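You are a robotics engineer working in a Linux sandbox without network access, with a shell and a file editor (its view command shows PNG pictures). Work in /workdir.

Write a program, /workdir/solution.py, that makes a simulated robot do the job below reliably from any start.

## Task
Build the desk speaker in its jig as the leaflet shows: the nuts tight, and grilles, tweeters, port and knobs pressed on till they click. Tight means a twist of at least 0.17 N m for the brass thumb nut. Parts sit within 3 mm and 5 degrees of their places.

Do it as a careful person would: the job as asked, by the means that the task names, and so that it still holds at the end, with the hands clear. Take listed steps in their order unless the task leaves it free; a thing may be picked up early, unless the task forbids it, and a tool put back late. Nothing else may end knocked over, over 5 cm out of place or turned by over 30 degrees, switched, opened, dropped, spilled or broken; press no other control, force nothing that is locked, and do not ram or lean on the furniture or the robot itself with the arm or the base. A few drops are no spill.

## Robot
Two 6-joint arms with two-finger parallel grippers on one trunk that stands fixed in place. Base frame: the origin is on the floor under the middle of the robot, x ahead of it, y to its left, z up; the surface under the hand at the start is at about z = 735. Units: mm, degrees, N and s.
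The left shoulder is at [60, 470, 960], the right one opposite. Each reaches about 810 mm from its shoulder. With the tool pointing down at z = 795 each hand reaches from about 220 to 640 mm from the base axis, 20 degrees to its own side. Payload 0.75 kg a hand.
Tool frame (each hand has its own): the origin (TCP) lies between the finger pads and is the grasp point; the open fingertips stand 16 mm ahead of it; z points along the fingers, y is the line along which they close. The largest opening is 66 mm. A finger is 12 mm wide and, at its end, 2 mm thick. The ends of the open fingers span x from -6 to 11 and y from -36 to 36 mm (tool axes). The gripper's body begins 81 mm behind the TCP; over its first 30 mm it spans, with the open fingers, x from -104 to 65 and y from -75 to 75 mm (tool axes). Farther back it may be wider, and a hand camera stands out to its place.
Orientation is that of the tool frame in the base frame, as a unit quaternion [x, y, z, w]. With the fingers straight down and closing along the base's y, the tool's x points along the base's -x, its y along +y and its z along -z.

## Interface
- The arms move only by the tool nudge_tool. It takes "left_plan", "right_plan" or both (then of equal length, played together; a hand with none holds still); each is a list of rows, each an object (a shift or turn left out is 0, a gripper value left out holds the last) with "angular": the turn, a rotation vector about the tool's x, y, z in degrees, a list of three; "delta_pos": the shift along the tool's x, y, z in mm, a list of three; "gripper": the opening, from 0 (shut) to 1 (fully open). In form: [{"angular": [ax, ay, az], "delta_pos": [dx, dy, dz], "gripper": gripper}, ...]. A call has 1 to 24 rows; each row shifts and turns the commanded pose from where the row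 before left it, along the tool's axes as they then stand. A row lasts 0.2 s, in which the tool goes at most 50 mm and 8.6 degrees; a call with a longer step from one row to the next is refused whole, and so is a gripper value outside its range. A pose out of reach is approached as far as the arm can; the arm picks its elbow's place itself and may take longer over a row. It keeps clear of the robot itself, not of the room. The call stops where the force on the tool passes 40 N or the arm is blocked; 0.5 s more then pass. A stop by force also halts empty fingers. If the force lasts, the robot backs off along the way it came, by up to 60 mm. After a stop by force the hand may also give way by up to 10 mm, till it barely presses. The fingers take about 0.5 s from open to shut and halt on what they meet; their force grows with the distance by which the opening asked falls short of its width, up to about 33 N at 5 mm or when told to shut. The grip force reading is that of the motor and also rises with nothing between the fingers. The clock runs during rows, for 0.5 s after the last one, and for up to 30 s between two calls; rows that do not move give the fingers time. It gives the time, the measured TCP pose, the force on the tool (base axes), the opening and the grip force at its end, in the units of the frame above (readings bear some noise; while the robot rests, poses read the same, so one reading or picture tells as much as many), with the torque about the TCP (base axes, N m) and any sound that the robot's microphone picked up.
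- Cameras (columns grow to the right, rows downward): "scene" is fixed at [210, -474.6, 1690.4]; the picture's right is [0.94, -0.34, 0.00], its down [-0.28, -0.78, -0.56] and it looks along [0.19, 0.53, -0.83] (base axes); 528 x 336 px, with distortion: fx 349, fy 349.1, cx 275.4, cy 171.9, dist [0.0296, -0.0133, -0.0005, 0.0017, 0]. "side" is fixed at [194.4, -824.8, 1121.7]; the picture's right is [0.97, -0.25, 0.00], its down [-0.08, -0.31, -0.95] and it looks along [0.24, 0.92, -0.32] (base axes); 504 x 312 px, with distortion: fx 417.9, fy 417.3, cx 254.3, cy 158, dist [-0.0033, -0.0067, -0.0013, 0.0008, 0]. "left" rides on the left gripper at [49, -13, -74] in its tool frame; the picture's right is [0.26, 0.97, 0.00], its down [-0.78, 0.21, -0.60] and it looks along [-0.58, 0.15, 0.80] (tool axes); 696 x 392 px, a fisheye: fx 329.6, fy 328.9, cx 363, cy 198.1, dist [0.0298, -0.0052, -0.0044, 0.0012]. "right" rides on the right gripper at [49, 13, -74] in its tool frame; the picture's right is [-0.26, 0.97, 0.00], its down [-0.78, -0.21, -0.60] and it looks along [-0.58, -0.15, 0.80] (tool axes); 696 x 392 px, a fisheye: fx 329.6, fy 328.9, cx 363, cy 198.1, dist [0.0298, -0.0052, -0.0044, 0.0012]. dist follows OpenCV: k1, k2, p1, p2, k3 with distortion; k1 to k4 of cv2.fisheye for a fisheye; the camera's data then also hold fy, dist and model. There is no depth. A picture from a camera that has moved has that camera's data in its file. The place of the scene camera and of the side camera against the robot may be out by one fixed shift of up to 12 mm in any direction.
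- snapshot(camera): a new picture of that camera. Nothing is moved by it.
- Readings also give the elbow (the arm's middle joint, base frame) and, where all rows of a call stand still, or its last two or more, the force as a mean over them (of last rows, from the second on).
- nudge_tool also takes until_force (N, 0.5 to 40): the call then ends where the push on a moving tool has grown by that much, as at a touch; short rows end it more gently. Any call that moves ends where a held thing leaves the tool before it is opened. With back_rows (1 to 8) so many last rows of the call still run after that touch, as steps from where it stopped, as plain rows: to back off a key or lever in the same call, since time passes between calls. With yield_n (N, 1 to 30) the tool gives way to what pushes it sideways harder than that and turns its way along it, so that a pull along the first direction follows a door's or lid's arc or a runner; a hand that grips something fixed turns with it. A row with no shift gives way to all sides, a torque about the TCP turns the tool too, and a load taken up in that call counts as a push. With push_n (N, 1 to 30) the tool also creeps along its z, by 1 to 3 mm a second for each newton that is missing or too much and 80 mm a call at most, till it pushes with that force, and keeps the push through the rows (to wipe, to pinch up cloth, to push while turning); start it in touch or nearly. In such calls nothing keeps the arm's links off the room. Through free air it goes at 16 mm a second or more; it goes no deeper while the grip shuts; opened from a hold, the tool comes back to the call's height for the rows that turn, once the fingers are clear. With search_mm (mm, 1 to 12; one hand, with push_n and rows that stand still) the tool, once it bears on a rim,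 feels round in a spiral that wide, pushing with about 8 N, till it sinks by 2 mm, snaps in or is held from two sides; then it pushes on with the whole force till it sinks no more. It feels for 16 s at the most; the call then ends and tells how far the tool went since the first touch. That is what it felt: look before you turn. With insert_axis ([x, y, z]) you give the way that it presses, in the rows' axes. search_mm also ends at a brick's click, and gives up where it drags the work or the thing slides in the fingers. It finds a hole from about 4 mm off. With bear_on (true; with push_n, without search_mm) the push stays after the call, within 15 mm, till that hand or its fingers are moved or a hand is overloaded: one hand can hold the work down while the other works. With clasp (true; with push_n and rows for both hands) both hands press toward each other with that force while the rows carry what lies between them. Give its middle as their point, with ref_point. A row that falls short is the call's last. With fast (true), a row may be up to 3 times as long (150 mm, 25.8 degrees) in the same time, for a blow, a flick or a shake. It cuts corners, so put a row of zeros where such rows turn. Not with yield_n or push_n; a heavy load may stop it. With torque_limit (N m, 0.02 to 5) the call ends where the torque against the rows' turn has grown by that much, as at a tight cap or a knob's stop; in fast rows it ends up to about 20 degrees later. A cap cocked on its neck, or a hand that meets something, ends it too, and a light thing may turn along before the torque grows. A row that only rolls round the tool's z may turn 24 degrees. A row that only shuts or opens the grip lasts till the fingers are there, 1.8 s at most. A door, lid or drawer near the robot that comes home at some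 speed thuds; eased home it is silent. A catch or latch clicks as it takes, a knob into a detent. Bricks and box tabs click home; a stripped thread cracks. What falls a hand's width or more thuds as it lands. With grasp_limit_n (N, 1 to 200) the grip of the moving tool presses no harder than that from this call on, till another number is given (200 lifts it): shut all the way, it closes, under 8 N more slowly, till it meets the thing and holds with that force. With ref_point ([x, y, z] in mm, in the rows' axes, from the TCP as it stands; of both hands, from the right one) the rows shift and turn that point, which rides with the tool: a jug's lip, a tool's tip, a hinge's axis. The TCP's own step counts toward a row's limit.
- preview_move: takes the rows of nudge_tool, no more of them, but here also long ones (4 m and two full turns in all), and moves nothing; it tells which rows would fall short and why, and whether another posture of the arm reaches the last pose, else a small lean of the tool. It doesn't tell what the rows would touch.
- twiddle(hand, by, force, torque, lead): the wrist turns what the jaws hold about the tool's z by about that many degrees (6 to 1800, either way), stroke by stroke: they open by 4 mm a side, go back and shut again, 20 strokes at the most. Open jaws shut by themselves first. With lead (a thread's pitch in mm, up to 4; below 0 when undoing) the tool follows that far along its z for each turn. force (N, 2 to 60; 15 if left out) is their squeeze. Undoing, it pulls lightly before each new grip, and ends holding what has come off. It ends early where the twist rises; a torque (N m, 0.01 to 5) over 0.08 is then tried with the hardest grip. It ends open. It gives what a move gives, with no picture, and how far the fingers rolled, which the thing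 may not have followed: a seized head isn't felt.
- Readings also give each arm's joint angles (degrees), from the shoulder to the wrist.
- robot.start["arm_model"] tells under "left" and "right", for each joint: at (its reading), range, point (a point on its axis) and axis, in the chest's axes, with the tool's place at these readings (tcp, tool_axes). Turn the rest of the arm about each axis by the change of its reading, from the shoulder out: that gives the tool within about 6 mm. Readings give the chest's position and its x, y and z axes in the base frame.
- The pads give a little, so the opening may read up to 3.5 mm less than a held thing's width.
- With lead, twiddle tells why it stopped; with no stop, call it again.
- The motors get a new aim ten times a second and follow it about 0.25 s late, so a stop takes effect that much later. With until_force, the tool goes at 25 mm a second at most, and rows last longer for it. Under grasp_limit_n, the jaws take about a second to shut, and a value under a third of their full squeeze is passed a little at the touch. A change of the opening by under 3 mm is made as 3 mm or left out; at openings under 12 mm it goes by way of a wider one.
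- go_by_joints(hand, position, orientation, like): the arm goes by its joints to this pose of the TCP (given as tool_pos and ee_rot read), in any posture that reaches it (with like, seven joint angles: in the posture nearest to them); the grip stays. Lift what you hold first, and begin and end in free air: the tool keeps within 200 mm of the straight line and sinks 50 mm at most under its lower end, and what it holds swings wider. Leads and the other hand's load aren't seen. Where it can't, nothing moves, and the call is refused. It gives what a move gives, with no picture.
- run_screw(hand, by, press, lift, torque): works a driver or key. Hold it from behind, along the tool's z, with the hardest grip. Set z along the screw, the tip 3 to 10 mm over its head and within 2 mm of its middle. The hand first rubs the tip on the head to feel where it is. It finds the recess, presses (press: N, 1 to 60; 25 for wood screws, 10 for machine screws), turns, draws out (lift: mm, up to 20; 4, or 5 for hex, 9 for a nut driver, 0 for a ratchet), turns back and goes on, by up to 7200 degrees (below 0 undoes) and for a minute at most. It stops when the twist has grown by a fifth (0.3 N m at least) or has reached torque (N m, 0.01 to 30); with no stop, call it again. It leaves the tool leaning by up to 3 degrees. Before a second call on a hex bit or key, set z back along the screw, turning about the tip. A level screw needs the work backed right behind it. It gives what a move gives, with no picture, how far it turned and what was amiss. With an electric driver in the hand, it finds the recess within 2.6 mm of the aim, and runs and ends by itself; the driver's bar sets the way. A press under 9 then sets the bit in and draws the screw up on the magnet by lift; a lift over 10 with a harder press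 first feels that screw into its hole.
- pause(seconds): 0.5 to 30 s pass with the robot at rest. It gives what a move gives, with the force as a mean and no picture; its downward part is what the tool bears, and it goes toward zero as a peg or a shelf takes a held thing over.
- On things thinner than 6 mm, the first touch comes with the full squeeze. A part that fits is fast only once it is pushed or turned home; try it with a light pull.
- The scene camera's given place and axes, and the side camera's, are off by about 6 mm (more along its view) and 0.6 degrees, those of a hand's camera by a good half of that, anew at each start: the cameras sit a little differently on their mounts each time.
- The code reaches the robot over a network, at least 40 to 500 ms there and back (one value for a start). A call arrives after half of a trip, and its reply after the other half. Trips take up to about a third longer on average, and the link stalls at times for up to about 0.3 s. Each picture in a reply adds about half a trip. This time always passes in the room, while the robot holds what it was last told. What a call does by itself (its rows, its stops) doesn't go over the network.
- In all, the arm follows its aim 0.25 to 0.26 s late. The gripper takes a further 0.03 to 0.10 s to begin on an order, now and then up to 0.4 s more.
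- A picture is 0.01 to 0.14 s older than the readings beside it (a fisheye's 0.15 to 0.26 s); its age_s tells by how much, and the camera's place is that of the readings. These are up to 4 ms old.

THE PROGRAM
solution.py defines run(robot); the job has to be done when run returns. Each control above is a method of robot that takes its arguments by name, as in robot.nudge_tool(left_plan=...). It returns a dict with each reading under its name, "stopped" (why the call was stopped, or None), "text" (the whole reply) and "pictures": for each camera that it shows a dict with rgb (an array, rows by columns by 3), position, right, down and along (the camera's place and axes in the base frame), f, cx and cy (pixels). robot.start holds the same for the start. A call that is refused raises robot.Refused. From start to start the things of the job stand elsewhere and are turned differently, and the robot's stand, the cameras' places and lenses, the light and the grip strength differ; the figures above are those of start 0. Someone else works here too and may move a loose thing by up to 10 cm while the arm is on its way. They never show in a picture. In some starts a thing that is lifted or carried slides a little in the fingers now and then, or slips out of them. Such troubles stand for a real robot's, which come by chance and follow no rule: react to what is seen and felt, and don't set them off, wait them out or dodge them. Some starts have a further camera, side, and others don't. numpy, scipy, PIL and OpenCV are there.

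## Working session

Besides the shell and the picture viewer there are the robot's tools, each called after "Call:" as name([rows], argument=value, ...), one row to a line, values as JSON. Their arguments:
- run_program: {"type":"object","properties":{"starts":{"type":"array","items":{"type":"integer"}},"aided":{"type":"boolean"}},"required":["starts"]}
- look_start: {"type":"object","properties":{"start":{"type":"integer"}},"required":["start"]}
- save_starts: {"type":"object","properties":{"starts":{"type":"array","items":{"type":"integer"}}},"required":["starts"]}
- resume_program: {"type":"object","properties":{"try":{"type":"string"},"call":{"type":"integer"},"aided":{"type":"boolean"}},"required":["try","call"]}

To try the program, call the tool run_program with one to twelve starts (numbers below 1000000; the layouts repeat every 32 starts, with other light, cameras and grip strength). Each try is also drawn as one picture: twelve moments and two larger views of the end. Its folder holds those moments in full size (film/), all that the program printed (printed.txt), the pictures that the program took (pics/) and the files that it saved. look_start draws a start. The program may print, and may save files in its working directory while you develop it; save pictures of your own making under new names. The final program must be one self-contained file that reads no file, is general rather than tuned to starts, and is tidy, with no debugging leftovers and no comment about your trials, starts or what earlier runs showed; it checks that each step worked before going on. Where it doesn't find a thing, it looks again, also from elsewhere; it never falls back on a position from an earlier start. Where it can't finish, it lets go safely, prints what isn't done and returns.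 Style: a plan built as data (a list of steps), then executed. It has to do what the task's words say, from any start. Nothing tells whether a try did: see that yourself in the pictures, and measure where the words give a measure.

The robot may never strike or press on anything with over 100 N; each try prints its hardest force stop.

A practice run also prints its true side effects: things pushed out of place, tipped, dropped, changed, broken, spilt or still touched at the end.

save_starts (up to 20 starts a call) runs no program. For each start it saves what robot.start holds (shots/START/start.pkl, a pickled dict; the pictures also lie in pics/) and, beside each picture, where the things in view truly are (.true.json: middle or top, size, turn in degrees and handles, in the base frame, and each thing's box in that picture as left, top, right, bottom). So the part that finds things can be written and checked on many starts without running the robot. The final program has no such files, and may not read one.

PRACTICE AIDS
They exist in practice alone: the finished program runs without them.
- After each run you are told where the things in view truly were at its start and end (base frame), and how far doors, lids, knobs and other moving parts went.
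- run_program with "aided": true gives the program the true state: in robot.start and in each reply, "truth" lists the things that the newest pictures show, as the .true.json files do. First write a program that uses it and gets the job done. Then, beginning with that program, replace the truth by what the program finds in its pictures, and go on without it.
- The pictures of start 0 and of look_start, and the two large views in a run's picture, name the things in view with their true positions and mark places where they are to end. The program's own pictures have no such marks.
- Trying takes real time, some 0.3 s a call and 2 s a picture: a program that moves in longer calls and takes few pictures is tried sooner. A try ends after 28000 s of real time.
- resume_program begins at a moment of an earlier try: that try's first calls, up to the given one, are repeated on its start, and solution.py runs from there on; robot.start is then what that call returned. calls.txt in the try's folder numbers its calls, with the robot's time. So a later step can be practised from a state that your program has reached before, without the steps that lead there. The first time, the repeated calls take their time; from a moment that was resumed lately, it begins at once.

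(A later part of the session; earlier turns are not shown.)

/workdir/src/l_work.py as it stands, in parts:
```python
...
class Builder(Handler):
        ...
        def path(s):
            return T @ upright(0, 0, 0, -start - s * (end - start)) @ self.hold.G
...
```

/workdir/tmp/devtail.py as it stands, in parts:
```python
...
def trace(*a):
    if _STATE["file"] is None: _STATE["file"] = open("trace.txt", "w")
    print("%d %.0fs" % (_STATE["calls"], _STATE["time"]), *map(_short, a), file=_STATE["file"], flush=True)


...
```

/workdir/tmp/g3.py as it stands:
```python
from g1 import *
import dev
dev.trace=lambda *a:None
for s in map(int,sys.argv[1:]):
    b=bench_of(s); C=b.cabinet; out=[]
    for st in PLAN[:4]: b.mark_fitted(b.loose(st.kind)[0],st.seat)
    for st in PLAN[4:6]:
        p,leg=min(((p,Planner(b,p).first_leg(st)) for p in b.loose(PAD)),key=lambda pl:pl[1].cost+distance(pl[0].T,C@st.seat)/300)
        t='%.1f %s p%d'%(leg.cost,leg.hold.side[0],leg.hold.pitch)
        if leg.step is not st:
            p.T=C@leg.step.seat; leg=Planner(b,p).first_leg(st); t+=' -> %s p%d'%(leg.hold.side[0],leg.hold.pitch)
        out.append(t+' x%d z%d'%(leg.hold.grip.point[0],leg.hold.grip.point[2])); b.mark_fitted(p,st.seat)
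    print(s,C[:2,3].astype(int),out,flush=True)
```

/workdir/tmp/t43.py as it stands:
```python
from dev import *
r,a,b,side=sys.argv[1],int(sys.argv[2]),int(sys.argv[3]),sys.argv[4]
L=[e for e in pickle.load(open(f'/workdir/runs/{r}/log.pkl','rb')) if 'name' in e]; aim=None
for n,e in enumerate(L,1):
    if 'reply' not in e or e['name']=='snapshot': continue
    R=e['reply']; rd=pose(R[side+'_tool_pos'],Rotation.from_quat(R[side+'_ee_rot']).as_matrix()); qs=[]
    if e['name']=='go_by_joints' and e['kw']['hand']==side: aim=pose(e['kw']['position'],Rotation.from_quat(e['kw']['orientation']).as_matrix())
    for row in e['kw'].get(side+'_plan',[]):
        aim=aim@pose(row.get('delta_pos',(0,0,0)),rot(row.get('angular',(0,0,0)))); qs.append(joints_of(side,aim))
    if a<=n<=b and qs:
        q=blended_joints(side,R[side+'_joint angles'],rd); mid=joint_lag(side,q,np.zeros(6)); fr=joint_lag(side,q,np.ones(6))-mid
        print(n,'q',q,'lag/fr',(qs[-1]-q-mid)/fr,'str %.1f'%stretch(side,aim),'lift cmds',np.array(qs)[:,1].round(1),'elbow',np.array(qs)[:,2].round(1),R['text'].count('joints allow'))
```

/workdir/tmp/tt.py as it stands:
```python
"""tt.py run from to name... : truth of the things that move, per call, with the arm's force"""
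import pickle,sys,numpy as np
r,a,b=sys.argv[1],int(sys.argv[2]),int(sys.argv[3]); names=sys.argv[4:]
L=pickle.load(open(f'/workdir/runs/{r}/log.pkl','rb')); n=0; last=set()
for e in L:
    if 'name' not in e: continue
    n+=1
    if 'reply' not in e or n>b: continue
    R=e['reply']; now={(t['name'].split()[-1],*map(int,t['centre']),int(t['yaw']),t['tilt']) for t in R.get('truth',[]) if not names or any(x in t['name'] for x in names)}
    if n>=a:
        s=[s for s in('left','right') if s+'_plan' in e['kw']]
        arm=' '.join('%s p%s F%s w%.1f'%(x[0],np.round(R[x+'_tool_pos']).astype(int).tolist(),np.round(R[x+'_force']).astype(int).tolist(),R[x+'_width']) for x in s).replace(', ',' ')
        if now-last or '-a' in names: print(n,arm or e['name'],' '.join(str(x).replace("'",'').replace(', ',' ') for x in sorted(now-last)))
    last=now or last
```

```bash
cd /workdir/tmp; cat > t46.py <<'E'
import pickle,numpy as np,sys,glob,os
np.set_printoptions(suppress=True,precision=1,linewidth=200)
run=sys.argv[1]; LAY=pickle.load(open('lay.pkl','rb'))
for s in sorted(int(d.split('start')[1]) for d in glob.glob(f'/workdir/runs/{run}_start*') if os.path.isdir(d)):
    L=[e for e in pickle.load(open(f'/workdir/runs/{run}_start{s}/log.pkl','rb')) if 'name' in e]; C=LAY[s%32][1][:2,3]
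    marks=[int(l.split()[0]) for l in open(f'/workdir/runs/{run}_start{s}/trace.txt') if ' LEG nut' in l or 'first stroke' in l]+[len(L)]
    out=[]
    def rel(n):
        T=L[n].get('reply',{}).get('truth',[]); inside=lambda t:abs(t['centre'][1]-C[1])<135 and abs(t['centre'][0]-C[0])<65
        P=sorted([t['centre'][:2] for t in T if 'pad' in t['name'] and t['centre'][2]<762 and inside(t)],key=lambda c:c[1]); B=[t['centre'][:2] for t in T if 'baffle' in t['name'] and inside(t) and t['centre'][2]<812]
        if P and B: return np.concatenate([np.array(p)-B[0]-(0,84.5*np.sign(p[1]-B[0][1])) for p in P])
    for m in marks:
        r=[x for x in map(rel,range(m-1,min(m+6,len(L)))) if x is not None] if m<len(L) else [x for x in map(rel,range(m-20,m)) if x is not None]
        r=[x for x in r if len(x)==len(r[0])]
        if r: out.append(str(np.mean(r,0)))
    print(s,' '.join(out[:11]))
E
python t46.py 017; for s in 7 11 15 19; do grep -c " stroke " ../runs/017_start$s/trace.txt; done;  grep -E " stroke | tighten " ../runs/017_start11/trace.txt | cut -c1-100 | head -42
```

```text
0 [-1.   1.5] [-1.1  1.5] [-1.   1.5] [-0.4  1.5] [0.  1.4] [-0.6  1.5] [-1.   1.5] [-0.4  1.5] [0.  1.5] [0.  0.5] [0.  0.5]
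2 
6 [-1.  -0.5] [-0.3 -0.5] [-1.  -0.5] [-1.  -0.5] [-1.   0.5] [-0.9  0.5] [-2.   2.5] [-2.   2.5]
7 [-1.   0.5] [-0.1  0.5] [ 0.  -0.5] [0.  0.5] [-0.3  0.1]
11 [ 1.  -0.5] [ 1.7 -0.2] [ 1.  -0.5] [-1.  -0.5] [-1.  -0.5]
12 [ 1.  -1.5] [ 1.  -1.5] [ 0.7 -0.2] [ 1.  -0.5] [ 1.  -0.5] [ 1.  -0.5] [ 1.  -0.5] [ 1.  -0.5] [ 1.  -0.5] [ 0.  -0.5] [ 0.  -0.5]
13 [ 0.  15.5] [ 1.  15.9] [ 0.8 15.5]
14 [-1.   1.5] [-0.3  0.5] [0.  0.5]
15 
19 [0.  0.5] [ 0.  -0.5] [ 0.  -0.5]
21 [-2.   0.5] [-1.4  0.2] [-1.   0.5] [-0.9  0.1] [-1.   0.5] [-1.  -0.5] [-1.   0.5] [-1.   0.5] [-1.  -0.5] [-2.   0.4] [-2.   0.5]
26 [-1.   1.5] [-1.   1.5] [-0.6  0.5] [0.  0.5]
20
20
22
10
159 327s first stroke 225 [1.01 1.94 4.41 -0.15 0.26 135.3] 0.10
162 336s stroke 5.51 0.09 [-2.23 -1.15 3.30 0.93 0.57 134.8] 22.80
164 345s stroke 4.98 0.06 [-2.44 -0.89 3.27 1.18 0.89 134.9] 22.80
167 354s stroke 4.81 0.10 [-1.86 -0.44 4.14 0.79 0.94 135.2] 22.80
169 362s stroke 4.28 0.09 [-1.44 -0.66 3.93 0.81 0.90 135.4] 22.80
172 372s stroke 3.92 0.08 [-1.36 0.25 2.77 1.04 0.99 135.1] 22.80
174 380s stroke 3.39 0.09 [0.97 0.89 2.39 0.49 0.83 135.2] 22.80
177 390s stroke 2.94 0.09 [-0.15 0.73 1.79 0.61 0.77 135.4] 22.80
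179 398s stroke 2.41 0.04 [0.62 0.15 2.54 0.33 0.86 135.3] 22.80
184 406s tighten 10.00 -0.06 [0.04 -0.83 0.62 -0.22 0.16 -10.0] 22.40
185 408s tighten 20.00 -0.02 [-0.09 -0.74 0.44 -0.27 -0.01 -19.9] 22.40
186 409s tighten 30.00 -0.05 [-0.15 -0.77 0.46 -0.25 -0.29 -30.2] 22.40
187 410s tighten 40.00 -0.07 [-0.23 -0.60 0.34 -0.14 -0.33 -40.2] 22.40
188 411s tighten 50.00 -0.08 [-0.23 -0.51 0.19 -0.27 -0.45 -50.1] 22.40
189 415s stroke 1.56 0.05 [0.14 0.38 1.39 0.78 0.71 135.3] 24.00
193 422s tighten 10.00 0.07 [-0.30 -0.30 0.24 -0.35 -0.00 -9.13] 22.40
194 424s tighten 20.00 0.23 [-0.32 -0.18 0.30 -0.26 -0.29 -18.1] 22.40
195 424s tighten 24.00 0.28 [-0.31 -0.04 0.26 -0.28 -0.21 -21.9] 22.40
196 425s tighten 28.00 0.39 [-0.37 -0.19 0.22 -0.32 -0.17 -25.3] 22.40
224 478s first stroke 225 [-0.38 0.89 2.93 0.15 -0.27 135.4] 0.06
227 487s stroke 5.04 0.05 [0.47 -0.72 3.24 0.28 0.20 135.3] 22.80
229 495s stroke 4.51 0.07 [-0.01 0.30 3.96 0.28 -0.26 135.2] 22.80
232 504s stroke 4.59 0.01 [-0.00 0.02 4.05 0.28 -0.21 135.5] 22.80
234 512s stroke 4.06 0.05 [0.23 -0.09 3.73 0.32 -0.21 135.2] 22.80
237 520s stroke 3.51 0.02 [0.40 -0.20 3.64 0.31 -0.21 135.5] 22.80
239 528s stroke 2.97 0.06 [0.06 -0.21 4.05 0.44 -0.20 135.4] 23.00
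242 537s stroke 2.32 0.01 [0.27 -0.67 1.34 0.52 -0.24 135.1] 22.80
246 545s tighten 10.00 -0.04 [-0.32 0.16 0.73 -0.20 0.03 -9.97] 22.20
247 546s tighten 20.00 -0.02 [-0.14 0.27 0.49 0.00 0.08 -19.8] 22.20
248 547s tighten 30.00 0.01 [-0.03 0.21 0.53 -0.09 -0.16 -29.6] 22.00
249 548s tighten 40.00 0.01 [-0.18 0.35 0.60 -0.16 -0.03 -39.5] 22.00
250 550s tighten 50.00 0.03 [0.00 0.53 0.38 0.02 0.02 -49.7] 22.00
251 553s stroke 1.79 0.06 [0.53 -0.68 1.62 0.45 0.23 135.5] 22.60
256 561s tighten 10.00 -0.04 [0.42 -0.04 0.17 -0.16 -0.21 -9.94] 22.40
257 563s tighten 20.00 -0.02 [0.36 0.06 0.25 -0.11 -0.16 -19.8] 22.40
258 564s tighten 30.00 -0.01 [0.36 -0.03 0.15 -0.18 -0.12 -29.6] 22.40
259 565s tighten 40.00 0.03 [0.52 -0.13 0.21 -0.28 0.01 -39.8] 22.40
260 566s tighten 50.00 0.02 [0.21 -0.01 0.18 -0.17 0.04 -49.7] 22.20
261 570s stroke 1.29 -0.01 [0.47 -0.89 1.96 0.37 -0.26 135.3] 24.40
265 578s tighten 10.00 0.26 [-0.07 0.30 0.61 -0.09 -0.17 -8.14] 23.80
266 579s tighten 14.00 0.21 [0.08 0.21 0.59 -0.06 -0.11 -12.5] 23.80
267 580s tighten 18.00 0.14 [0.01 0.18 0.44 0.02 -0.00 -16.8] 23.80
```

```bash
cd /workdir/tmp; for s in 2 7 11 13 14 15 19 26 6; do echo -n "$s: "; grep -E " stroke | tighten " ../runs/017_start$s/trace.txt | awk '{ if ($3=="tighten") printf "%s%s", $5, (($4==10)?"(w"$NF") ":" "); else if ($3=="first") printf "\n   NUT "; else printf "| " }'; echo; done
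```

```text
2: 
   NUT | | | | | | | | -0.02(w23.50) 0.04 -0.01 -0.03 0.02 | 0.18(w22.50) 0.17 0.24 0.30 0.30 0.42 
7: 
   NUT | | | | | | | -0.04(w22.20) -0.03 -0.02 -0.09 -0.02 | 0.04(w22.20) -0.07 -0.05 0.03 -0.05 | 0.28(w22.50) 0.39 
   NUT | | | | | | | | -0.03(w22.40) -0.01 -0.01 -0.03 -0.01 | 0.07(w22.40) 0.18 0.24 0.24 0.31 
11: 
   NUT | | | | | | | | -0.06(w22.40) -0.02 -0.05 -0.07 -0.08 | 0.07(w22.40) 0.23 0.28 0.39 
   NUT | | | | | | | -0.04(w22.20) -0.02 0.01 0.01 0.03 | -0.04(w22.40) -0.02 -0.01 0.03 0.02 | 0.26(w23.80) 0.21 0.14 0.10 -0.08 0.26 0.36 
13: 
   NUT | | | | | | | 0.04(w23.70) 0.08 0.06 -0.01 0.01 | -0.01(w23.70) -0.01 0.04 0.08 0.07 | 0.23(w24.10) 0.23 0.12 0.10 -0.01 0.34 
14: 
   NUT | | | | | | | 0.07(w22.40) -0.02 -0.05 0.04 0.10 | 0.03(w22.10) -0.06 0.07 0.07 -0.05 | 0.34(w23.20) 
15: 
   NUT | | | | | | | 0.02(w22.30) 0.05 -0.03 0.05 0.06 | 0.06(w22.30) 0.09 0.09 0.07 0.06 | 0.12(w23.60) 0.09 0.06 0.29 0.36 
   NUT | | | | | | | | | | | 0.34(w22.90) 
19: 
   NUT | | | | | | | -0.05(w23.40) -0.03 0.05 -0.05 -0.02 | -0.00(w23.40) -0.05 -0.06 -0.06 -0.08 | 0.02(w22.30) 0.20 0.27 0.34 
26: 
   NUT | | | | | | -0.01(w22.40) 0.00 -0.02 -0.04 -0.01 | -0.04(w22.10) -0.01 0.01 -0.06 0.05 | 0.02(w22.10) -0.03 -0.06 -0.03 -0.04 | 0.25(w22.70) 0.33 
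6: 
   NUT | | | | | | 0.00(w22.40) -0.03 -0.08 0.07 -0.01 | 0.02(w22.10) 0.03 0.01 0.00 0.04 | -0.04(w22.10) -0.03 -0.06 -0.01 0.04 | 0.30(w22.40) 0.40 
   NUT | 
   NUT | 
   NUT | | | | | | | | -0.03(w23.40) -0.03 -0.03 -0.05 -0.06 | -0.03(w23.70) -0.06 0.00 0.04 0.12 0.19 0.12 0.02 0.11 0.19 0.26 0.31 0.33 
```

```bash
cd /workdir/tmp; python g3.py 15 2 & sed -n '/^73 .*LEG/,/^129 /p' ../runs/017_start6/trace.txt | grep -v " host \| places \| sight " | cut -c1-120 | awk 'NR>4'; python tt.py 017_start6 80 129 pad | cut -c1-100; wait
```

```text
88 202s line up [-1.46 0.68 6.35 0.15 0.61 -0.12]
90 205s held pad 0.86 71 [-0.20 -0.29 0.65 -0.43 -0.38 -0.05] 0.86 [-0.26 -0.35 0.83 -0.47 -0.48 -0.06]
90 205s line up [-0.94 -0.72 2.36 -0.32 0.39 -0.04]
91 207s feed 48.15 [-0.27 -0.50 46.8 -0.21 0.17 0.04]
92 209s feed 42.29 [0.08 -0.31 43.3 -0.02 -0.03 0.07]
93 210s feed 38.80 [-1.47 -1.54 32.8 -0.33 0.31 0.12]
94 212s feed 18.85 [-0.99 -1.19 16.1 -0.27 0.32 -0.16]
95 214s feed 8.00 [-2.02 -1.86 3.49 -0.46 0.51 -0.07]
96 216s feed -1.01 [0.15 -1.89 -6.44 -0.47 0.10 -0.08]
97 217s feed -2.00 [-1.08 0.63 -1.82 0.26 0.12 0.34]
98 219s settle [0.03 -0.65 -1.26 -0.14 0.01 -0.01]
99 221s settle [2.58 1.44 4.32 0.33 -0.50 -0.03]
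100 223s settle [0.26 -0.06 0.90 0.26 -0.35 -0.07]
105 230s seated pad 0.92 107 0.82 [-1.52 -1.87 -0.68 0.05 -0.48 -0.92]
107 234s down [3.52 2.87 -1.26]
108 236s shut 42.60 5.60 [1.30 1.31 0.72]
110 239s settle [-3.50 -1.00 -3.30 -0.34 0.59 0.11]
111 241s settle [1.95 -1.35 -1.20 -0.32 0.14 -0.13]
112 242s settle [-0.24 1.79 -0.16 -0.07 -0.03 -0.14]
113 244s settle [-0.21 1.82 -0.14 -0.05 -0.07 -0.06]
118 251s seated pad 0.99 117 0.88 [-1.12 0.97 -0.64 0.04 -0.52 -0.25]
120 256s down [1.01 1.64 0.20]
121 257s shut 41.30 3.10 [0.80 -0.28 2.69]
123 260s settle [1.21 2.04 2.90 0.22 -0.56 -0.07]
124 262s settle [-0.46 -0.04 0.39 0.11 -0.17 0.04]
82 r p[374 -148 774] F[1 0 2] w40.6 (pad 369 -141 749 -151 0)
83 r p[374 -148 800] F[1 0 -5] w36.5 (pad 368 -140 774 -150 0)
84 r p[374 -148 885] F[0 0 -5] w36.5 (pad 369 -140 859 -151 0)
85 r p[446 -101 885] F[-6 -6 0] w36.5 (pad 453 -93 859 150 2)
86 r p[517 -54 885] F[-11 -10 -1] w36.5 (pad 532 -56 859 90 4)
87 r p[516 -55 845] F[5 4 2] w36.5 (pad 531 -56 819 90 5)
89 r p[516 -54 850] F[4 5 2] w36.5 (pad 530 -55 824 90 5)
91 r p[515 -54 844] F[-11 -11 0] w36.5 (pad 529 -56 818 90 5)
92 r p[515 -54 841] F[6 7 -1] w36.5 (pad 529 -56 814 90 5)
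93 r p[514 -55 830] F[-11 -9 -1] w36.5 (pad 528 -57 804 90 4)
94 r p[514 -55 814] F[-4 -4 3] w36.5 (pad 528 -56 787 89 5)
95 r p[514 -56 801] F[-6 -6 2] w36.5 (pad 527 -57 775 89 5)
96 r p[515 -56 791] F[3 3 2] w36.5 (pad 529 -57 765 89 4)
97 r p[514 -54 796] F[3 2 -3] w36.5 (pad 528 -55 769 90 5)
98 r p[515 -55 796] F[-8 -6 1] w36.5 (pad 530 -56 770 89 4)
99 r p[517 -53 802] F[15 14 -4] w36.5 (pad 532 -54 776 89 5)
100 r p[515 -54 798] F[5 5 -4] w36.5 (pad 529 -56 772 89 5)
101 r p[515 -55 851] F[4 4 -4] w50.6 (pad 529 -56 758 89 0)
108 r p[512 -53 785] F[-4 -4 5] w42.6 (pad 530 -55 758 88 0)
109 r p[514 -52 794] F[0 2 -3] w36.8 (pad 532 -53 765 89 4)
110 r p[509 -55 788] F[-6 -5 1] w36.8 (pad 526 -56 760 90 4)
111 r p[514 -56 790] F[-11 -10 1] w36.8 (pad 531 -57 762 90 3)
112 r p[511 -53 791] F[13 12 -3] w36.8 (pad 529 -54 763 90 4)
114 r p[511 -53 850] F[1 1 -4] w49.9 (pad 529 -53 758 90 0)
121 r p[514 -52 783] F[6 6 3] w41.3 (pad 529 -54 758 89 0)
122 r p[514 -53 788] F[3 3 -4] w37.1 (pad 529 -54 762 90 5)
123 r p[516 -53 793] F[6 6 -3] w37.1 (pad 531 -54 767 90 5)
124 r p[514 -55 791] F[6 6 -4] w37.1 (pad 529 -56 765 90 5)
125 r p[514 -54 849] F[1 2 -5] w50.2 (pad 529 -56 758 89 0)
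15 [480  80] ['23.7 l p0 -> r p24 x0 z18', '2.1 l p0 x-7 z18']
2 [530  80] ['24.0 l p0 -> r p24 x0 z18', '2.0 l p0 x0 z18']
```

```bash
cd /workdir/tmp; sed -n '/^239 .*LEG/,/^273 /p' ../runs/017_start6/trace.txt | grep -v " places \| sight " | cut -c1-140 | awk 'NR>3' | head -30; python tt.py 017_start6 248 272 nut baffle | cut -c1-150; python t43.py 017_start6 252 260 right
```

```text
250 517s held nut 0.87 54 [-0.68 -0.09 -2.94 0.02 -0.28 0.00] 0.89 [-0.63 -0.09 -3.03 0.02 -0.32 0.00]
250 517s host 0.79 306 [-0.81 3.96 0.57 0.00 0.10 -0.38]
250 517s line up [-0.12 4.01 -18.0 -0.06 -0.51 -0.26]
252 519s held nut 0.89 55 [0.20 -0.00 -0.40 0.06 0.01 0.00] 0.89 [0.22 -0.00 -0.41 0.10 0.05 0.00]
252 519s host 0.78 248 [-0.77 4.04 0.53 -0.11 0.05 -0.36]
252 519s line up [-1.69 1.10 0.12 -0.11 -0.13 -0.15]
253 522s SAID nudge_tool stopped in row 5 (right hand): the force on the tool passed its limit at 40 N (the readings are from after the stop
253 522s settle [1.34 -3.04 -3.85 -0.51 0.04 -0.06]
254 524s settle [0.57 3.00 14.4 1.22 -1.08 -0.12]
255 526s settle [1.01 1.73 13.3 0.93 -1.21 0.13]
256 528s settle [-0.04 1.32 11.3 1.07 -0.81 0.14]
257 530s feed 17.65 [1.41 0.58 27.1 0.71 -1.08 0.24]
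257 530s dropped [1.41 0.58 27.1 0.71 -1.08 0.24] 24.60
258 531s lean [0.03 -0.43 29.9 0.54 -0.39 0.04]
259 533s scrub 0 -0.99 4.52 35.99 [1.05 -1.47 -0.01]
260 536s scrub 1.50 2.24 -3.57 34.89 [0.39 -0.18 -0.01]
261 538s scrub 0 0.80 4.91 35.87 [1.09 -1.36 0.00]
262 541s scrub -1.50 -1.47 -3.30 34.64 [0.16 -0.38 0.09]
263 544s first stroke 240 [-0.78 -3.61 43.9 -0.64 -1.10 120.1] -0.00
271 560s host 0.82 371 [-0.63 4.27 0.33 -0.01 0.09 -0.32]
271 560s seated nut 0.13 11 0.05 [0.06 0.92 -0.05 -2.53 -0.39 -0.00]
272 567s stroke 43.86 -0.02 [0.32 -0.01 9.51 0.01 0.10 120.2] 0.00
273 569s LOST nut it is not on its stud
248 r p[516 -177 860] F[-9 -6 0] w24.6 (nut 518 -182 849 97 0)
249 r p[474 -86 863] F[-8 -8 -1] w24.6 (nut 480 -90 852 165 1)
251 r p[476 -83 845] F[0 1 2] w24.6 (nut 481 -87 834 165 0)
253 r p[475 -85 838] F[-3 -3 -2] w24.6 (baffle 531 31 809 -90 0) (nut 481 -89 826 164 0) (nut 481 151 820 -92 0)
254 r p[474 -80 856] F[4 2 -4] w24.6 (baffle 530 31 809 -90 0) (nut 480 -83 844 163 0) (nut 480 151 820 -93 0)
255 r p[475 -81 855] F[-1 -1 0] w24.6 (nut 481 -85 843 163 1)
256 r p[474 -81 853] F[-7 -8 -1] w24.6 (nut 480 -85 841 163 0)
257 r p[475 -82 858] F[-8 -8 -1] w24.6 (nut 481 -86 846 163 1)
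258 r p[474 -83 860] F[-5 -4 0] w24.6 (nut 480 -87 849 163 1)
259 r p[478 -80 867] F[-9 -8 -2] w24.6 (nut 484 -84 855 163 1)
260 r p[470 -83 866] F[13 11 -1] w24.6 (nut 476 -87 854 163 1)
261 r p[477 -78 866] F[-10 -9 0] w24.6 (nut 483 -82 855 163 1)
262 r p[472 -86 865] F[11 11 -2] w24.6 (nut 478 -90 854 163 1)
263 r p[477 -90 874] F[8 6 -2] w24.6 (nut 479 -90 863 -77 2)
264 r p[477 -90 875] F[7 6 -2] w35.5 (nut 480 -88 820 -77 0)
272 r p[478 -91 844] F[3 3 -2] w0.0 (nut 480 -89 820 -114 0)
253 q [  42.48   50.9    51.79    1.02   76.39 -120.68] lag/fr [ 2.24  0.63  0.55  1.36 -0.55  1.39] str 568.8 lift cmds [49.2 50.2 50.2 50.2 50.2] elbow [51.1 51.4 51.5 51.5 51.5] 1
254 q [  42.8    48.71   52.44    1.51   75.93 -120.39] lag/fr [ 3.29  0.24 -4.36  1.27  4.07  1.45] str 570.8 lift cmds [47.8 47.7 47.7 47.6 47.6 47.6] elbow [50.7 50.6 50.4 50.4 50.4 50.4] 1
255 q [  42.79   48.72   52.63    1.2    75.83 -120.59] lag/fr [ 0.86  1.96 -3.52  1.41  3.28  0.32] str 569.9 lift cmds [47.7 48.  48.4 48.8 49.1 49.3 49.3 49.3] elbow [51.4 51.3 51.2 51.  50.9 50.9 50.9 50.9] 1
256 q [  42.69   48.73   52.97    1.59   75.66 -120.79] lag/fr [ 1.4   1.72 -3.32  0.75  3.14  2.6 ] str 569.1 lift cmds [47.7 47.9 48.3 48.7 48.9 49.1 49.1 49.1] elbow [52.  51.6 51.5 51.4 51.3 51.3 51.3 51.3] 1
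257 q [  42.7    48.68   52.12    1.14   76.63 -120.78] lag/fr [ 2.13  1.72 -4.39  1.78  4.99  3.34] str 571.4 lift cmds [48.  48.7 49.  49.  49. ] elbow [51.5 50.5 50.1 50.1 50.1] 1
258 q [  42.59   48.7    51.52    1.5    77.82 -120.77] lag/fr [ 1.83  1.51 -4.62  1.24  6.26  3.15] str 572.6 lift cmds [48.8 48.8 48.8] elbow [49.4 49.4 49.4] 1
259 q [  42.66   48.57   50.61    1.11   77.73 -120.58] lag/fr [ 3.42  2.1  -4.99  1.93  5.73  1.53] str 574.3 lift cmds [48.6 48.9 49.2 47.1 46.8 46.5 48.6 48.9 49.3] elbow [49.6 49.  48.4 50.  50.6 51.2 49.6 49.  48.4] 1
260 q [  42.84   47.77   52.3     1.53   78.22 -120.48] lag/fr [ 3.55 -0.01 -1.71  0.83  2.76  2.9 ] str 569.3 lift cmds [49.  46.8 46.4 48.6 48.9 49.3 47.1 46.8 46.5] elbow [49.2 50.6 51.3 49.6 48.9 48.3 50.  50.6 51.2] 1
```

```bash
cd /workdir/tmp; python - <<'E'
import pickle,glob,collections,re,os
c=collections.Counter(); ex={}
for d in glob.glob('/workdir/runs/01[3-7]_start*'):
    if not os.path.isdir(d): continue
    L=[e for e in pickle.load(open(d+'/log.pkl','rb')) if 'name' in e]
    for n,e in enumerate(L,1):
        r=e.get('reply')
        if r and r.get('stopped'):
            k=re.sub(r'\d+','N',re.sub('left hand|right hand','H',r['stopped']))[:330]; c[k]+=1; ex.setdefault(k,[]).append(d[-11:]+':%d'%n)
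for k,v in c.most_common(): print(v,k,ex[k][-7:])
E
```

```text
103 stopped in row N (H): the held thing left the tool; the commanded pose is now the measured one ['016_start29:411', '016_start29:422', '016_start29:432', '016_start29:457', '/013_start5:226', '/015_start4:33', '015_start19:115']
47 stopped in row N (H): the force on the tool passed its limit at N N (the readings are from after the stop); the commanded pose is now the measured one ['015_start19:307', '015_start24:208', '015_start24:215', '015_start24:222', '015_start24:229', '015_start24:236', '015_start24:237']
4 stopped in row N (H): it sank and bears again, or is held from two sides; the commanded pose is now the measured one ['/013_start2:52', '/013_start2:133', '/013_start2:135', '/013_start2:187']
1 stopped in row N (H): the arm was blocked; the commanded pose is now the measured one ['016_start14:344']
```

```bash
cd /workdir/tmp; sed -n '/^93 .*LEG/,/^167 /p' ../runs/017_start13/trace.txt | grep -v " host \| places \| sight \| held " | cut -c1-100 | awk 'NR>3' | head -60; python tt.py 017_start13 103 150 pad | cut -c1-100 | head -40
```

```text
103 234s line up [2.09 1.26 -1.45 0.22 1.44 -0.03]
104 236s feed 51.91 [0.07 -0.02 50.5 0.03 0.08 0.09]
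105 238s feed 45.99 [0.42 -0.75 48.5 -0.20 0.03 0.02]
106 239s lean [-2.84 -1.59 47.5 -0.46 0.85 0.23]
107 242s scrub 0 -4.04 0.94 41.80 [-0.67 0.82 0.05]
108 243s feed 27.80 [-0.19 1.53 25.3 0.02 0.45 0.02]
109 245s feed 11.28 [-0.91 0.90 8.79 0.31 0.27 -0.12]
110 247s feed 4.29 [-1.33 1.32 -0.51 0.40 0.36 -0.21]
111 249s feed -2.00 [0.82 1.14 -6.68 0.05 0.13 -0.03]
112 250s settle [0.08 0.43 -0.31 -0.11 0.03 0.02]
117 258s seated pad 1.00 47 0.97 [-0.75 0.97 -0.04 -0.07 0.03 -0.77]
119 263s down [-2.89 -0.79 -3.27]
120 267s shut 0.40 0.30 [-1.81 -3.86 -2.92]
125 274s seated pad 0.75 97 0.72 [1.99 14.4 -0.48 -0.06 0.01 0.66]
127 280s down [-0.71 -10.5 -10.9]
132 286s seated pad 0.73 93 0.70 [2.09 14.6 -0.50 -0.08 0.04 0.66]
134 292s down [0.09 -11.3 -9.21]
139 299s seated pad 0.71 92 0.68 [1.61 14.6 -0.22 -0.01 0.07 0.76]
141 304s down [0.72 -10.1 -10.5]
146 311s seated pad 0.71 92 0.68 [1.86 14.6 -0.37 -0.04 0.04 0.63]
148 316s down [1.32 -11.0 -11.0]
153 323s seated pad 0.72 94 0.69 [1.65 14.6 -0.27 -0.04 0.07 0.66]
155 328s down [0.82 -11.1 -9.90]
160 335s seated pad 0.73 95 0.71 [1.75 14.6 -0.33 -0.03 0.05 0.68]
162 341s down [0.82 -10.6 -10.5]
104 l p[529 39 844] F[-3 3 1] w35.9 (pad 529 45 822 -90 4)
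105 l p[530 38 842] F[3 -3 1] w35.9 (pad 530 44 820 -90 4)
106 l p[527 38 841] F[-2 3 -2] w35.9 (pad 527 43 819 -90 4)
107 l p[528 36 836] F[-10 12 0] w35.9 (pad 527 41 813 -90 4)
108 l p[527 36 819] F[-4 4 2] w35.9 (pad 527 43 796 -90 4)
109 l p[526 35 803] F[-3 4 1] w35.9 (pad 526 42 780 -90 5)
110 l p[526 36 793] F[-9 12 2] w35.9 (pad 526 42 771 -90 5)
111 l p[528 36 787] F[5 -6 1] w35.5 (pad 528 42 765 -90 4)
112 l p[529 39 794] F[12 -16 -5] w35.9 (pad 529 45 771 -90 4)
113 l p[529 40 847] F[1 -1 -5] w50.0 (pad 529 46 758 -90 0)
120 l p[526 36 791] F[2 -3 2] w0.4 (pad 528 63 757 -90 0)
121 l p[527 37 811] F[1 -1 -4] w50.0 (pad 530 60 758 -89 0)
133 l p[522 45 804] F[-9 9 3] w47.4 (pad 531 60 758 -89 0)
142 l p[522 41 819] F[3 -3 -5] w47.7 (pad 530 61 758 -89 0)
147 l p[522 45 804] F[-8 6 3] w48.1 (pad 531 61 758 -89 0)
```

```bash
cd /workdir/tmp; python - <<'E'
import glob,os,re,numpy as np,pickle
np.set_printoptions(suppress=True,precision=1)
LAY=pickle.load(open('lay.pkl','rb'))
for d in sorted(glob.glob('/workdir/runs/01[5-7]_start*')):
    if not os.path.isdir(d): continue
    cur=None; out=[]; C=LAY[int(d.split('start')[1])%32][1][:2,3]
    for l in open(d+'/trace.txt'):
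        w=l.split()
        if len(w)<4: continue
        if w[2]=='LEG':
            cur=None
            if w[5]=='bed_down':
                y=float(l.split('[')[2].split()[1]); cur=[w[6][0]+w[7]+('+' if y>C[1] else '-')]; out.append(cur)
        if cur and w[2]=='seated': t=l.split('[')[1].split(); cur.append('(%.1f %.1f)'%(float(t[0]),float(t[1])))
        if cur and w[2]=='scrub' and 'S' not in cur: cur.append('S')
        if cur and w[2]=='shut' and len(cur)>1: cur.append('w%.0f'%float(w[3]))
    if out: print(d[-11:].replace('start',''),' | '.join(' '.join(c[:9]) for c in out))
E
```

```text
015_10 r16- (-1.1 1.3) w41 (0.5 -0.5) | l0+ (0.1 0.5)
015_12 r0- (-1.7 -2.0) w42 (1.6 0.5) | l0+ | l0+ (0.7 -0.3)
015_16 r0- (1.0 -0.1) | l8+ (-1.6 1.2) w41 (-0.1 0.8)
015_18 r8- (-0.9 -0.4) | l0+ (0.0 -0.0)
015_19 r24- (-2.1 -1.6) (-2.1 -1.7) (-2.0 -1.6) (-1.9 -1.7) (-1.9 -1.7) | r-30- | r32- | r-30- | l0+ (-0.2 0.2)
015_21 r0- (0.4 0.4) | l8+ (-2.0 0.5) w42 (1.0 0.2)
015_24 l20- (-4.2 -0.3) (-4.1 -0.3) (-4.1 -0.5) (-4.0 -0.5) (-4.0 -0.5) | l20- | l-20- | l20- | l-20- | l20- | l-20- | l28- | l20- | l0+ (-0.1 0.9)
015_25 r16- (-0.7 -0.4) | l0+ (-1.3 0.9) w43 (0.8 1.9) w41 (-1.9 1.5) w41 (-2.1 2.0) w42
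015_26 r16- | r16- | r-10- | r8- | r-10- | r16- | r8- | l8+ S (0.6 1.0)
015_27 r0- (-0.6 -0.1) | l0+ (-1.3 1.4) w41 (1.6 0.6) w42 (0.7 0.2)
/015_4 r0- (-1.0 0.6) | l0+ (0.3 0.7)
/015_7 r16- (-0.7 0.7) | l0+ (0.6 -1.0)
016_11 l24- (-2.5 0.1) (-2.5 0.0) (-2.4 0.1) (-2.4 0.3) (-2.4 0.6) | l0+ (1.0 -0.3)
016_13 l24- (-5.9 0.4) (-5.8 0.3) (-5.8 0.4) (-5.8 0.3) (-5.8 0.4) (-5.8 0.4) (-5.8 0.4) (-5.8 0.3) | l24- | l-20- | l24- | l-20- | l24- | l-20- | l24- | l-20- | l0+ (-1.1 -0.1)
016_14 r16- (0.2 -0.4) | l0+ (-0.2 0.2)
016_15 r24- (2.0 1.0) w0 (1.2 10.0) (1.1 10.4) (0.9 10.2) (2.0 10.5) (1.0 10.1) (1.3 10.0) | r24- | r-20- | r24- | r-20- | r28- | r-20- | r-20- S (2.5 -3.3) (2.2 -3.6) (2.6 -3.8) (2.5 -7.8) | l0+ (0.7 0.5)
016_20 r16- (-1.3 -2.2) (-1.4 -1.5) w42 (-0.0 0.9) | l0+ (0.1 -0.3)
016_22 r16- (-0.7 0.7) | l0+ (0.2 -0.1)
016_28 r16- (0.2 0.6) | l0+ (-0.1 -0.0)
016_29 r0- (-1.5 -1.0) w43 (1.5 -0.3) | l0+ (-0.3 -0.6)
016_30 r8- (-0.2 1.0) | l0+ (-0.5 -0.2)
016_31 l8- (-1.4 -0.1) | l0+ (1.1 -0.5)
/016_6 r8- (-2.7 -1.7) w42 (1.2 -0.8) | l0+ (0.8 0.7)
/016_8 r0- (1.4 -0.2) | l8+ (0.0 0.7)
/017_0 l8- (-1.1 -1.5) w42 (-1.2 0.4)
017_11 l24- (-1.5 -1.4) w0 (-1.7 23.7) w40 (0.9 -1.0)
017_12 r0- (-3.0 -2.2) w42 (0.4 -0.2)
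017_13 l24- S (-0.8 1.0) w0 (2.0 14.4) (2.1 14.6) (1.6 14.6) (1.9 14.6) (1.6 14.6)
017_14 r8- (-1.7 -0.0) w42 (1.4 0.8) w42 (-0.8 0.1)
017_19 r24- (0.7 -0.3)
017_21 r0- (-0.7 -0.9)
017_26 r8- (-0.2 -0.2)
/017_6 r8- (-1.5 -1.9) w43 (-1.1 1.0) w41 (-0.8 -1.2)
/017_7 r8- S (-0.6 -0.0)
```

```bash
cd /workdir/tmp; cat > t47.py <<'E'
import glob,os,re,numpy as np,pickle,sys
np.set_printoptions(suppress=True,precision=1,linewidth=160)
LAY=pickle.load(open('lay.pkl','rb')); R={}
for d in sorted(glob.glob('/workdir/runs/%s_start*'%sys.argv[1])):
    if not os.path.isdir(d): continue
    C=LAY[int(d.split('start')[1])%32][1][:2,3]; L=[e for e in pickle.load(open(d+'/log.pkl','rb')) if 'name' in e]; cur=None
    def pad(n,S):
        P=[np.array(t['centre'],float) for t in L[n-1].get('reply',{}).get('truth',[]) if 'pad' in t['name'] and np.linalg.norm(t['centre'][:2]-S)<15]
        return P[0]-np.r_[S,758] if P else np.full(3,np.nan)
    v=lambda l:np.array(l.split('[')[1].strip(']\n').split(),float)
    for l in open(d+'/trace.txt'):
        w=l.split()
        if len(w)<4: continue
        if w[2]=='LEG':
            cur=None
            if w[5]=='bed_down':
                y=float(l.split('[')[2].split()[1]); sg=np.sign(y-C[1]); S=C+(0,84.5*sg); cur=dict(key=w[6][0]+w[7]+'+-'[int(sg<0)])
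        if cur and w[2]=='line': cur['lu']=pad(int(w[0]),S)+v(l)[:3]
        if cur and w[2] in('settle','feed'): cur['rel']=pad(int(w[0]),S); cur['bel']=v(l)[:3]
        if cur and w[2]=='seated':
            end=pad(int(w[0]),S)
            if 'rel' in cur: R.setdefault(cur['key'],[]).append(np.r_[cur['lu'][:2],(cur['rel']-cur['bel'])[:2],(end-cur['rel'])[:2],end[:2],v(l)[:2]])
            cur=None
print('key n | lineup err, release err, drop, true end, seen')
for k,r in sorted(R.items()):
    r=np.array(r); print(k,len(r),np.nanmean(r,0),np.nanstd(r,0))
    if '24' in k or '20' in k: print(r)
E
python t47.py '01[4-7]' 2>/dev/null
```

```text
key n | lineup err, release err, drop, true end, seen
l0+ 20 [-0.2  0.8  0.2  0.6 -0.1 -0.6  0.1 -0.1  0.   0.1] [0.7 0.7 0.8 0.8 0.7 0.6 1.  1.  0.7 0.6]
l20- 1 [-1.9 -1.6 -4.9 -1.3  0.   0.  -5.  -0.5 -4.2 -0.3] [0. 0. 0. 0. 0. 0. 0. 0. 0. 0.]
[[-1.9 -1.6 -4.9 -1.3  0.   0.  -5.  -0.5 -4.2 -0.3]]
l24- 4 [-0.5 -1.6 -2.7 -1.3  0.   0.8 -2.8 -0.5 -2.6  0. ] [0.9 0.4 2.1 0.4 0.7 0.4 1.9 0.7 2.  0.9]
[[ 0.8 -1.2 -3.4 -1.   1.   0.  -2.  -1.5 -2.5  0.1]
 [-0.1 -1.5 -5.8 -1.2  0.   1.  -6.  -0.5 -5.9  0.4]
 [-1.8 -2.3 -0.7 -1.9 -1.   1.  -2.  -0.5 -1.5 -1.4]
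 [-0.9 -1.2 -1.1 -0.9  0.   1.  -1.   0.5 -0.8  1. ]]
l8+ 4 [ 0.1  1.5 -0.1  1.  -0.8  0.  -1.   1.2 -0.8  0.8] [0.6 0.8 2.2 2.1 1.3 1.7 1.  1.1 1.1 0.3]
l8- 2 [-1.  -1.  -0.3 -1.7 -1.   0.5 -1.5 -1.  -1.2 -0.8] [0.2 0.7 0.2 0.  0.  0.5 0.5 0.5 0.1 0.7]
r-20- 1 [ -0.3  -2.3 -12.3  -0.6   nan   nan   nan   nan   2.5  -3.3] [ 0.  0.  0.  0. nan nan nan nan  0.  0.]
[[ -0.3  -2.3 -12.3  -0.6   nan   nan   nan   nan   2.5  -3.3]]
r0- 9 [ 0.2 -0.9  0.1 -0.6 -0.6  0.  -0.4 -0.5 -0.6 -0.6] [0.7 0.9 0.8 0.7 1.2 1.2 1.3 1.2 1.3 0.9]
r16- 7 [-0.1 -0.3 -0.1 -0.5 -0.6  0.7 -0.7  0.2 -0.6  0. ] [1.  0.7 1.2 1.  0.5 0.7 1.5 1.3 0.6 1.1]
r24- 3 [-0.3 -0.7 -0.1 -1.  -0.7  0.3 -0.3 -1.2  0.2 -0.3] [1.1 0.5 1.4 0.2 0.5 0.5 2.1 1.2 1.7 1.1]
[[-1.5 -1.2 -1.5 -1.2 -1.   0.  -3.  -2.5 -2.1 -1.6]
 [ 1.2 -0.7  1.8 -0.9  0.   1.   2.   0.5  2.   1. ]
 [-0.5 -0.1 -0.7 -0.8 -1.   0.   0.  -1.5  0.7 -0.3]]
r8- 7 [-0.5 -1.  -1.  -1.1 -0.1  0.3 -0.9 -0.6 -1.1 -0.5] [0.6 0.6 1.1 1.3 0.3 0.5 1.1 1.1 0.9 0.9]
```

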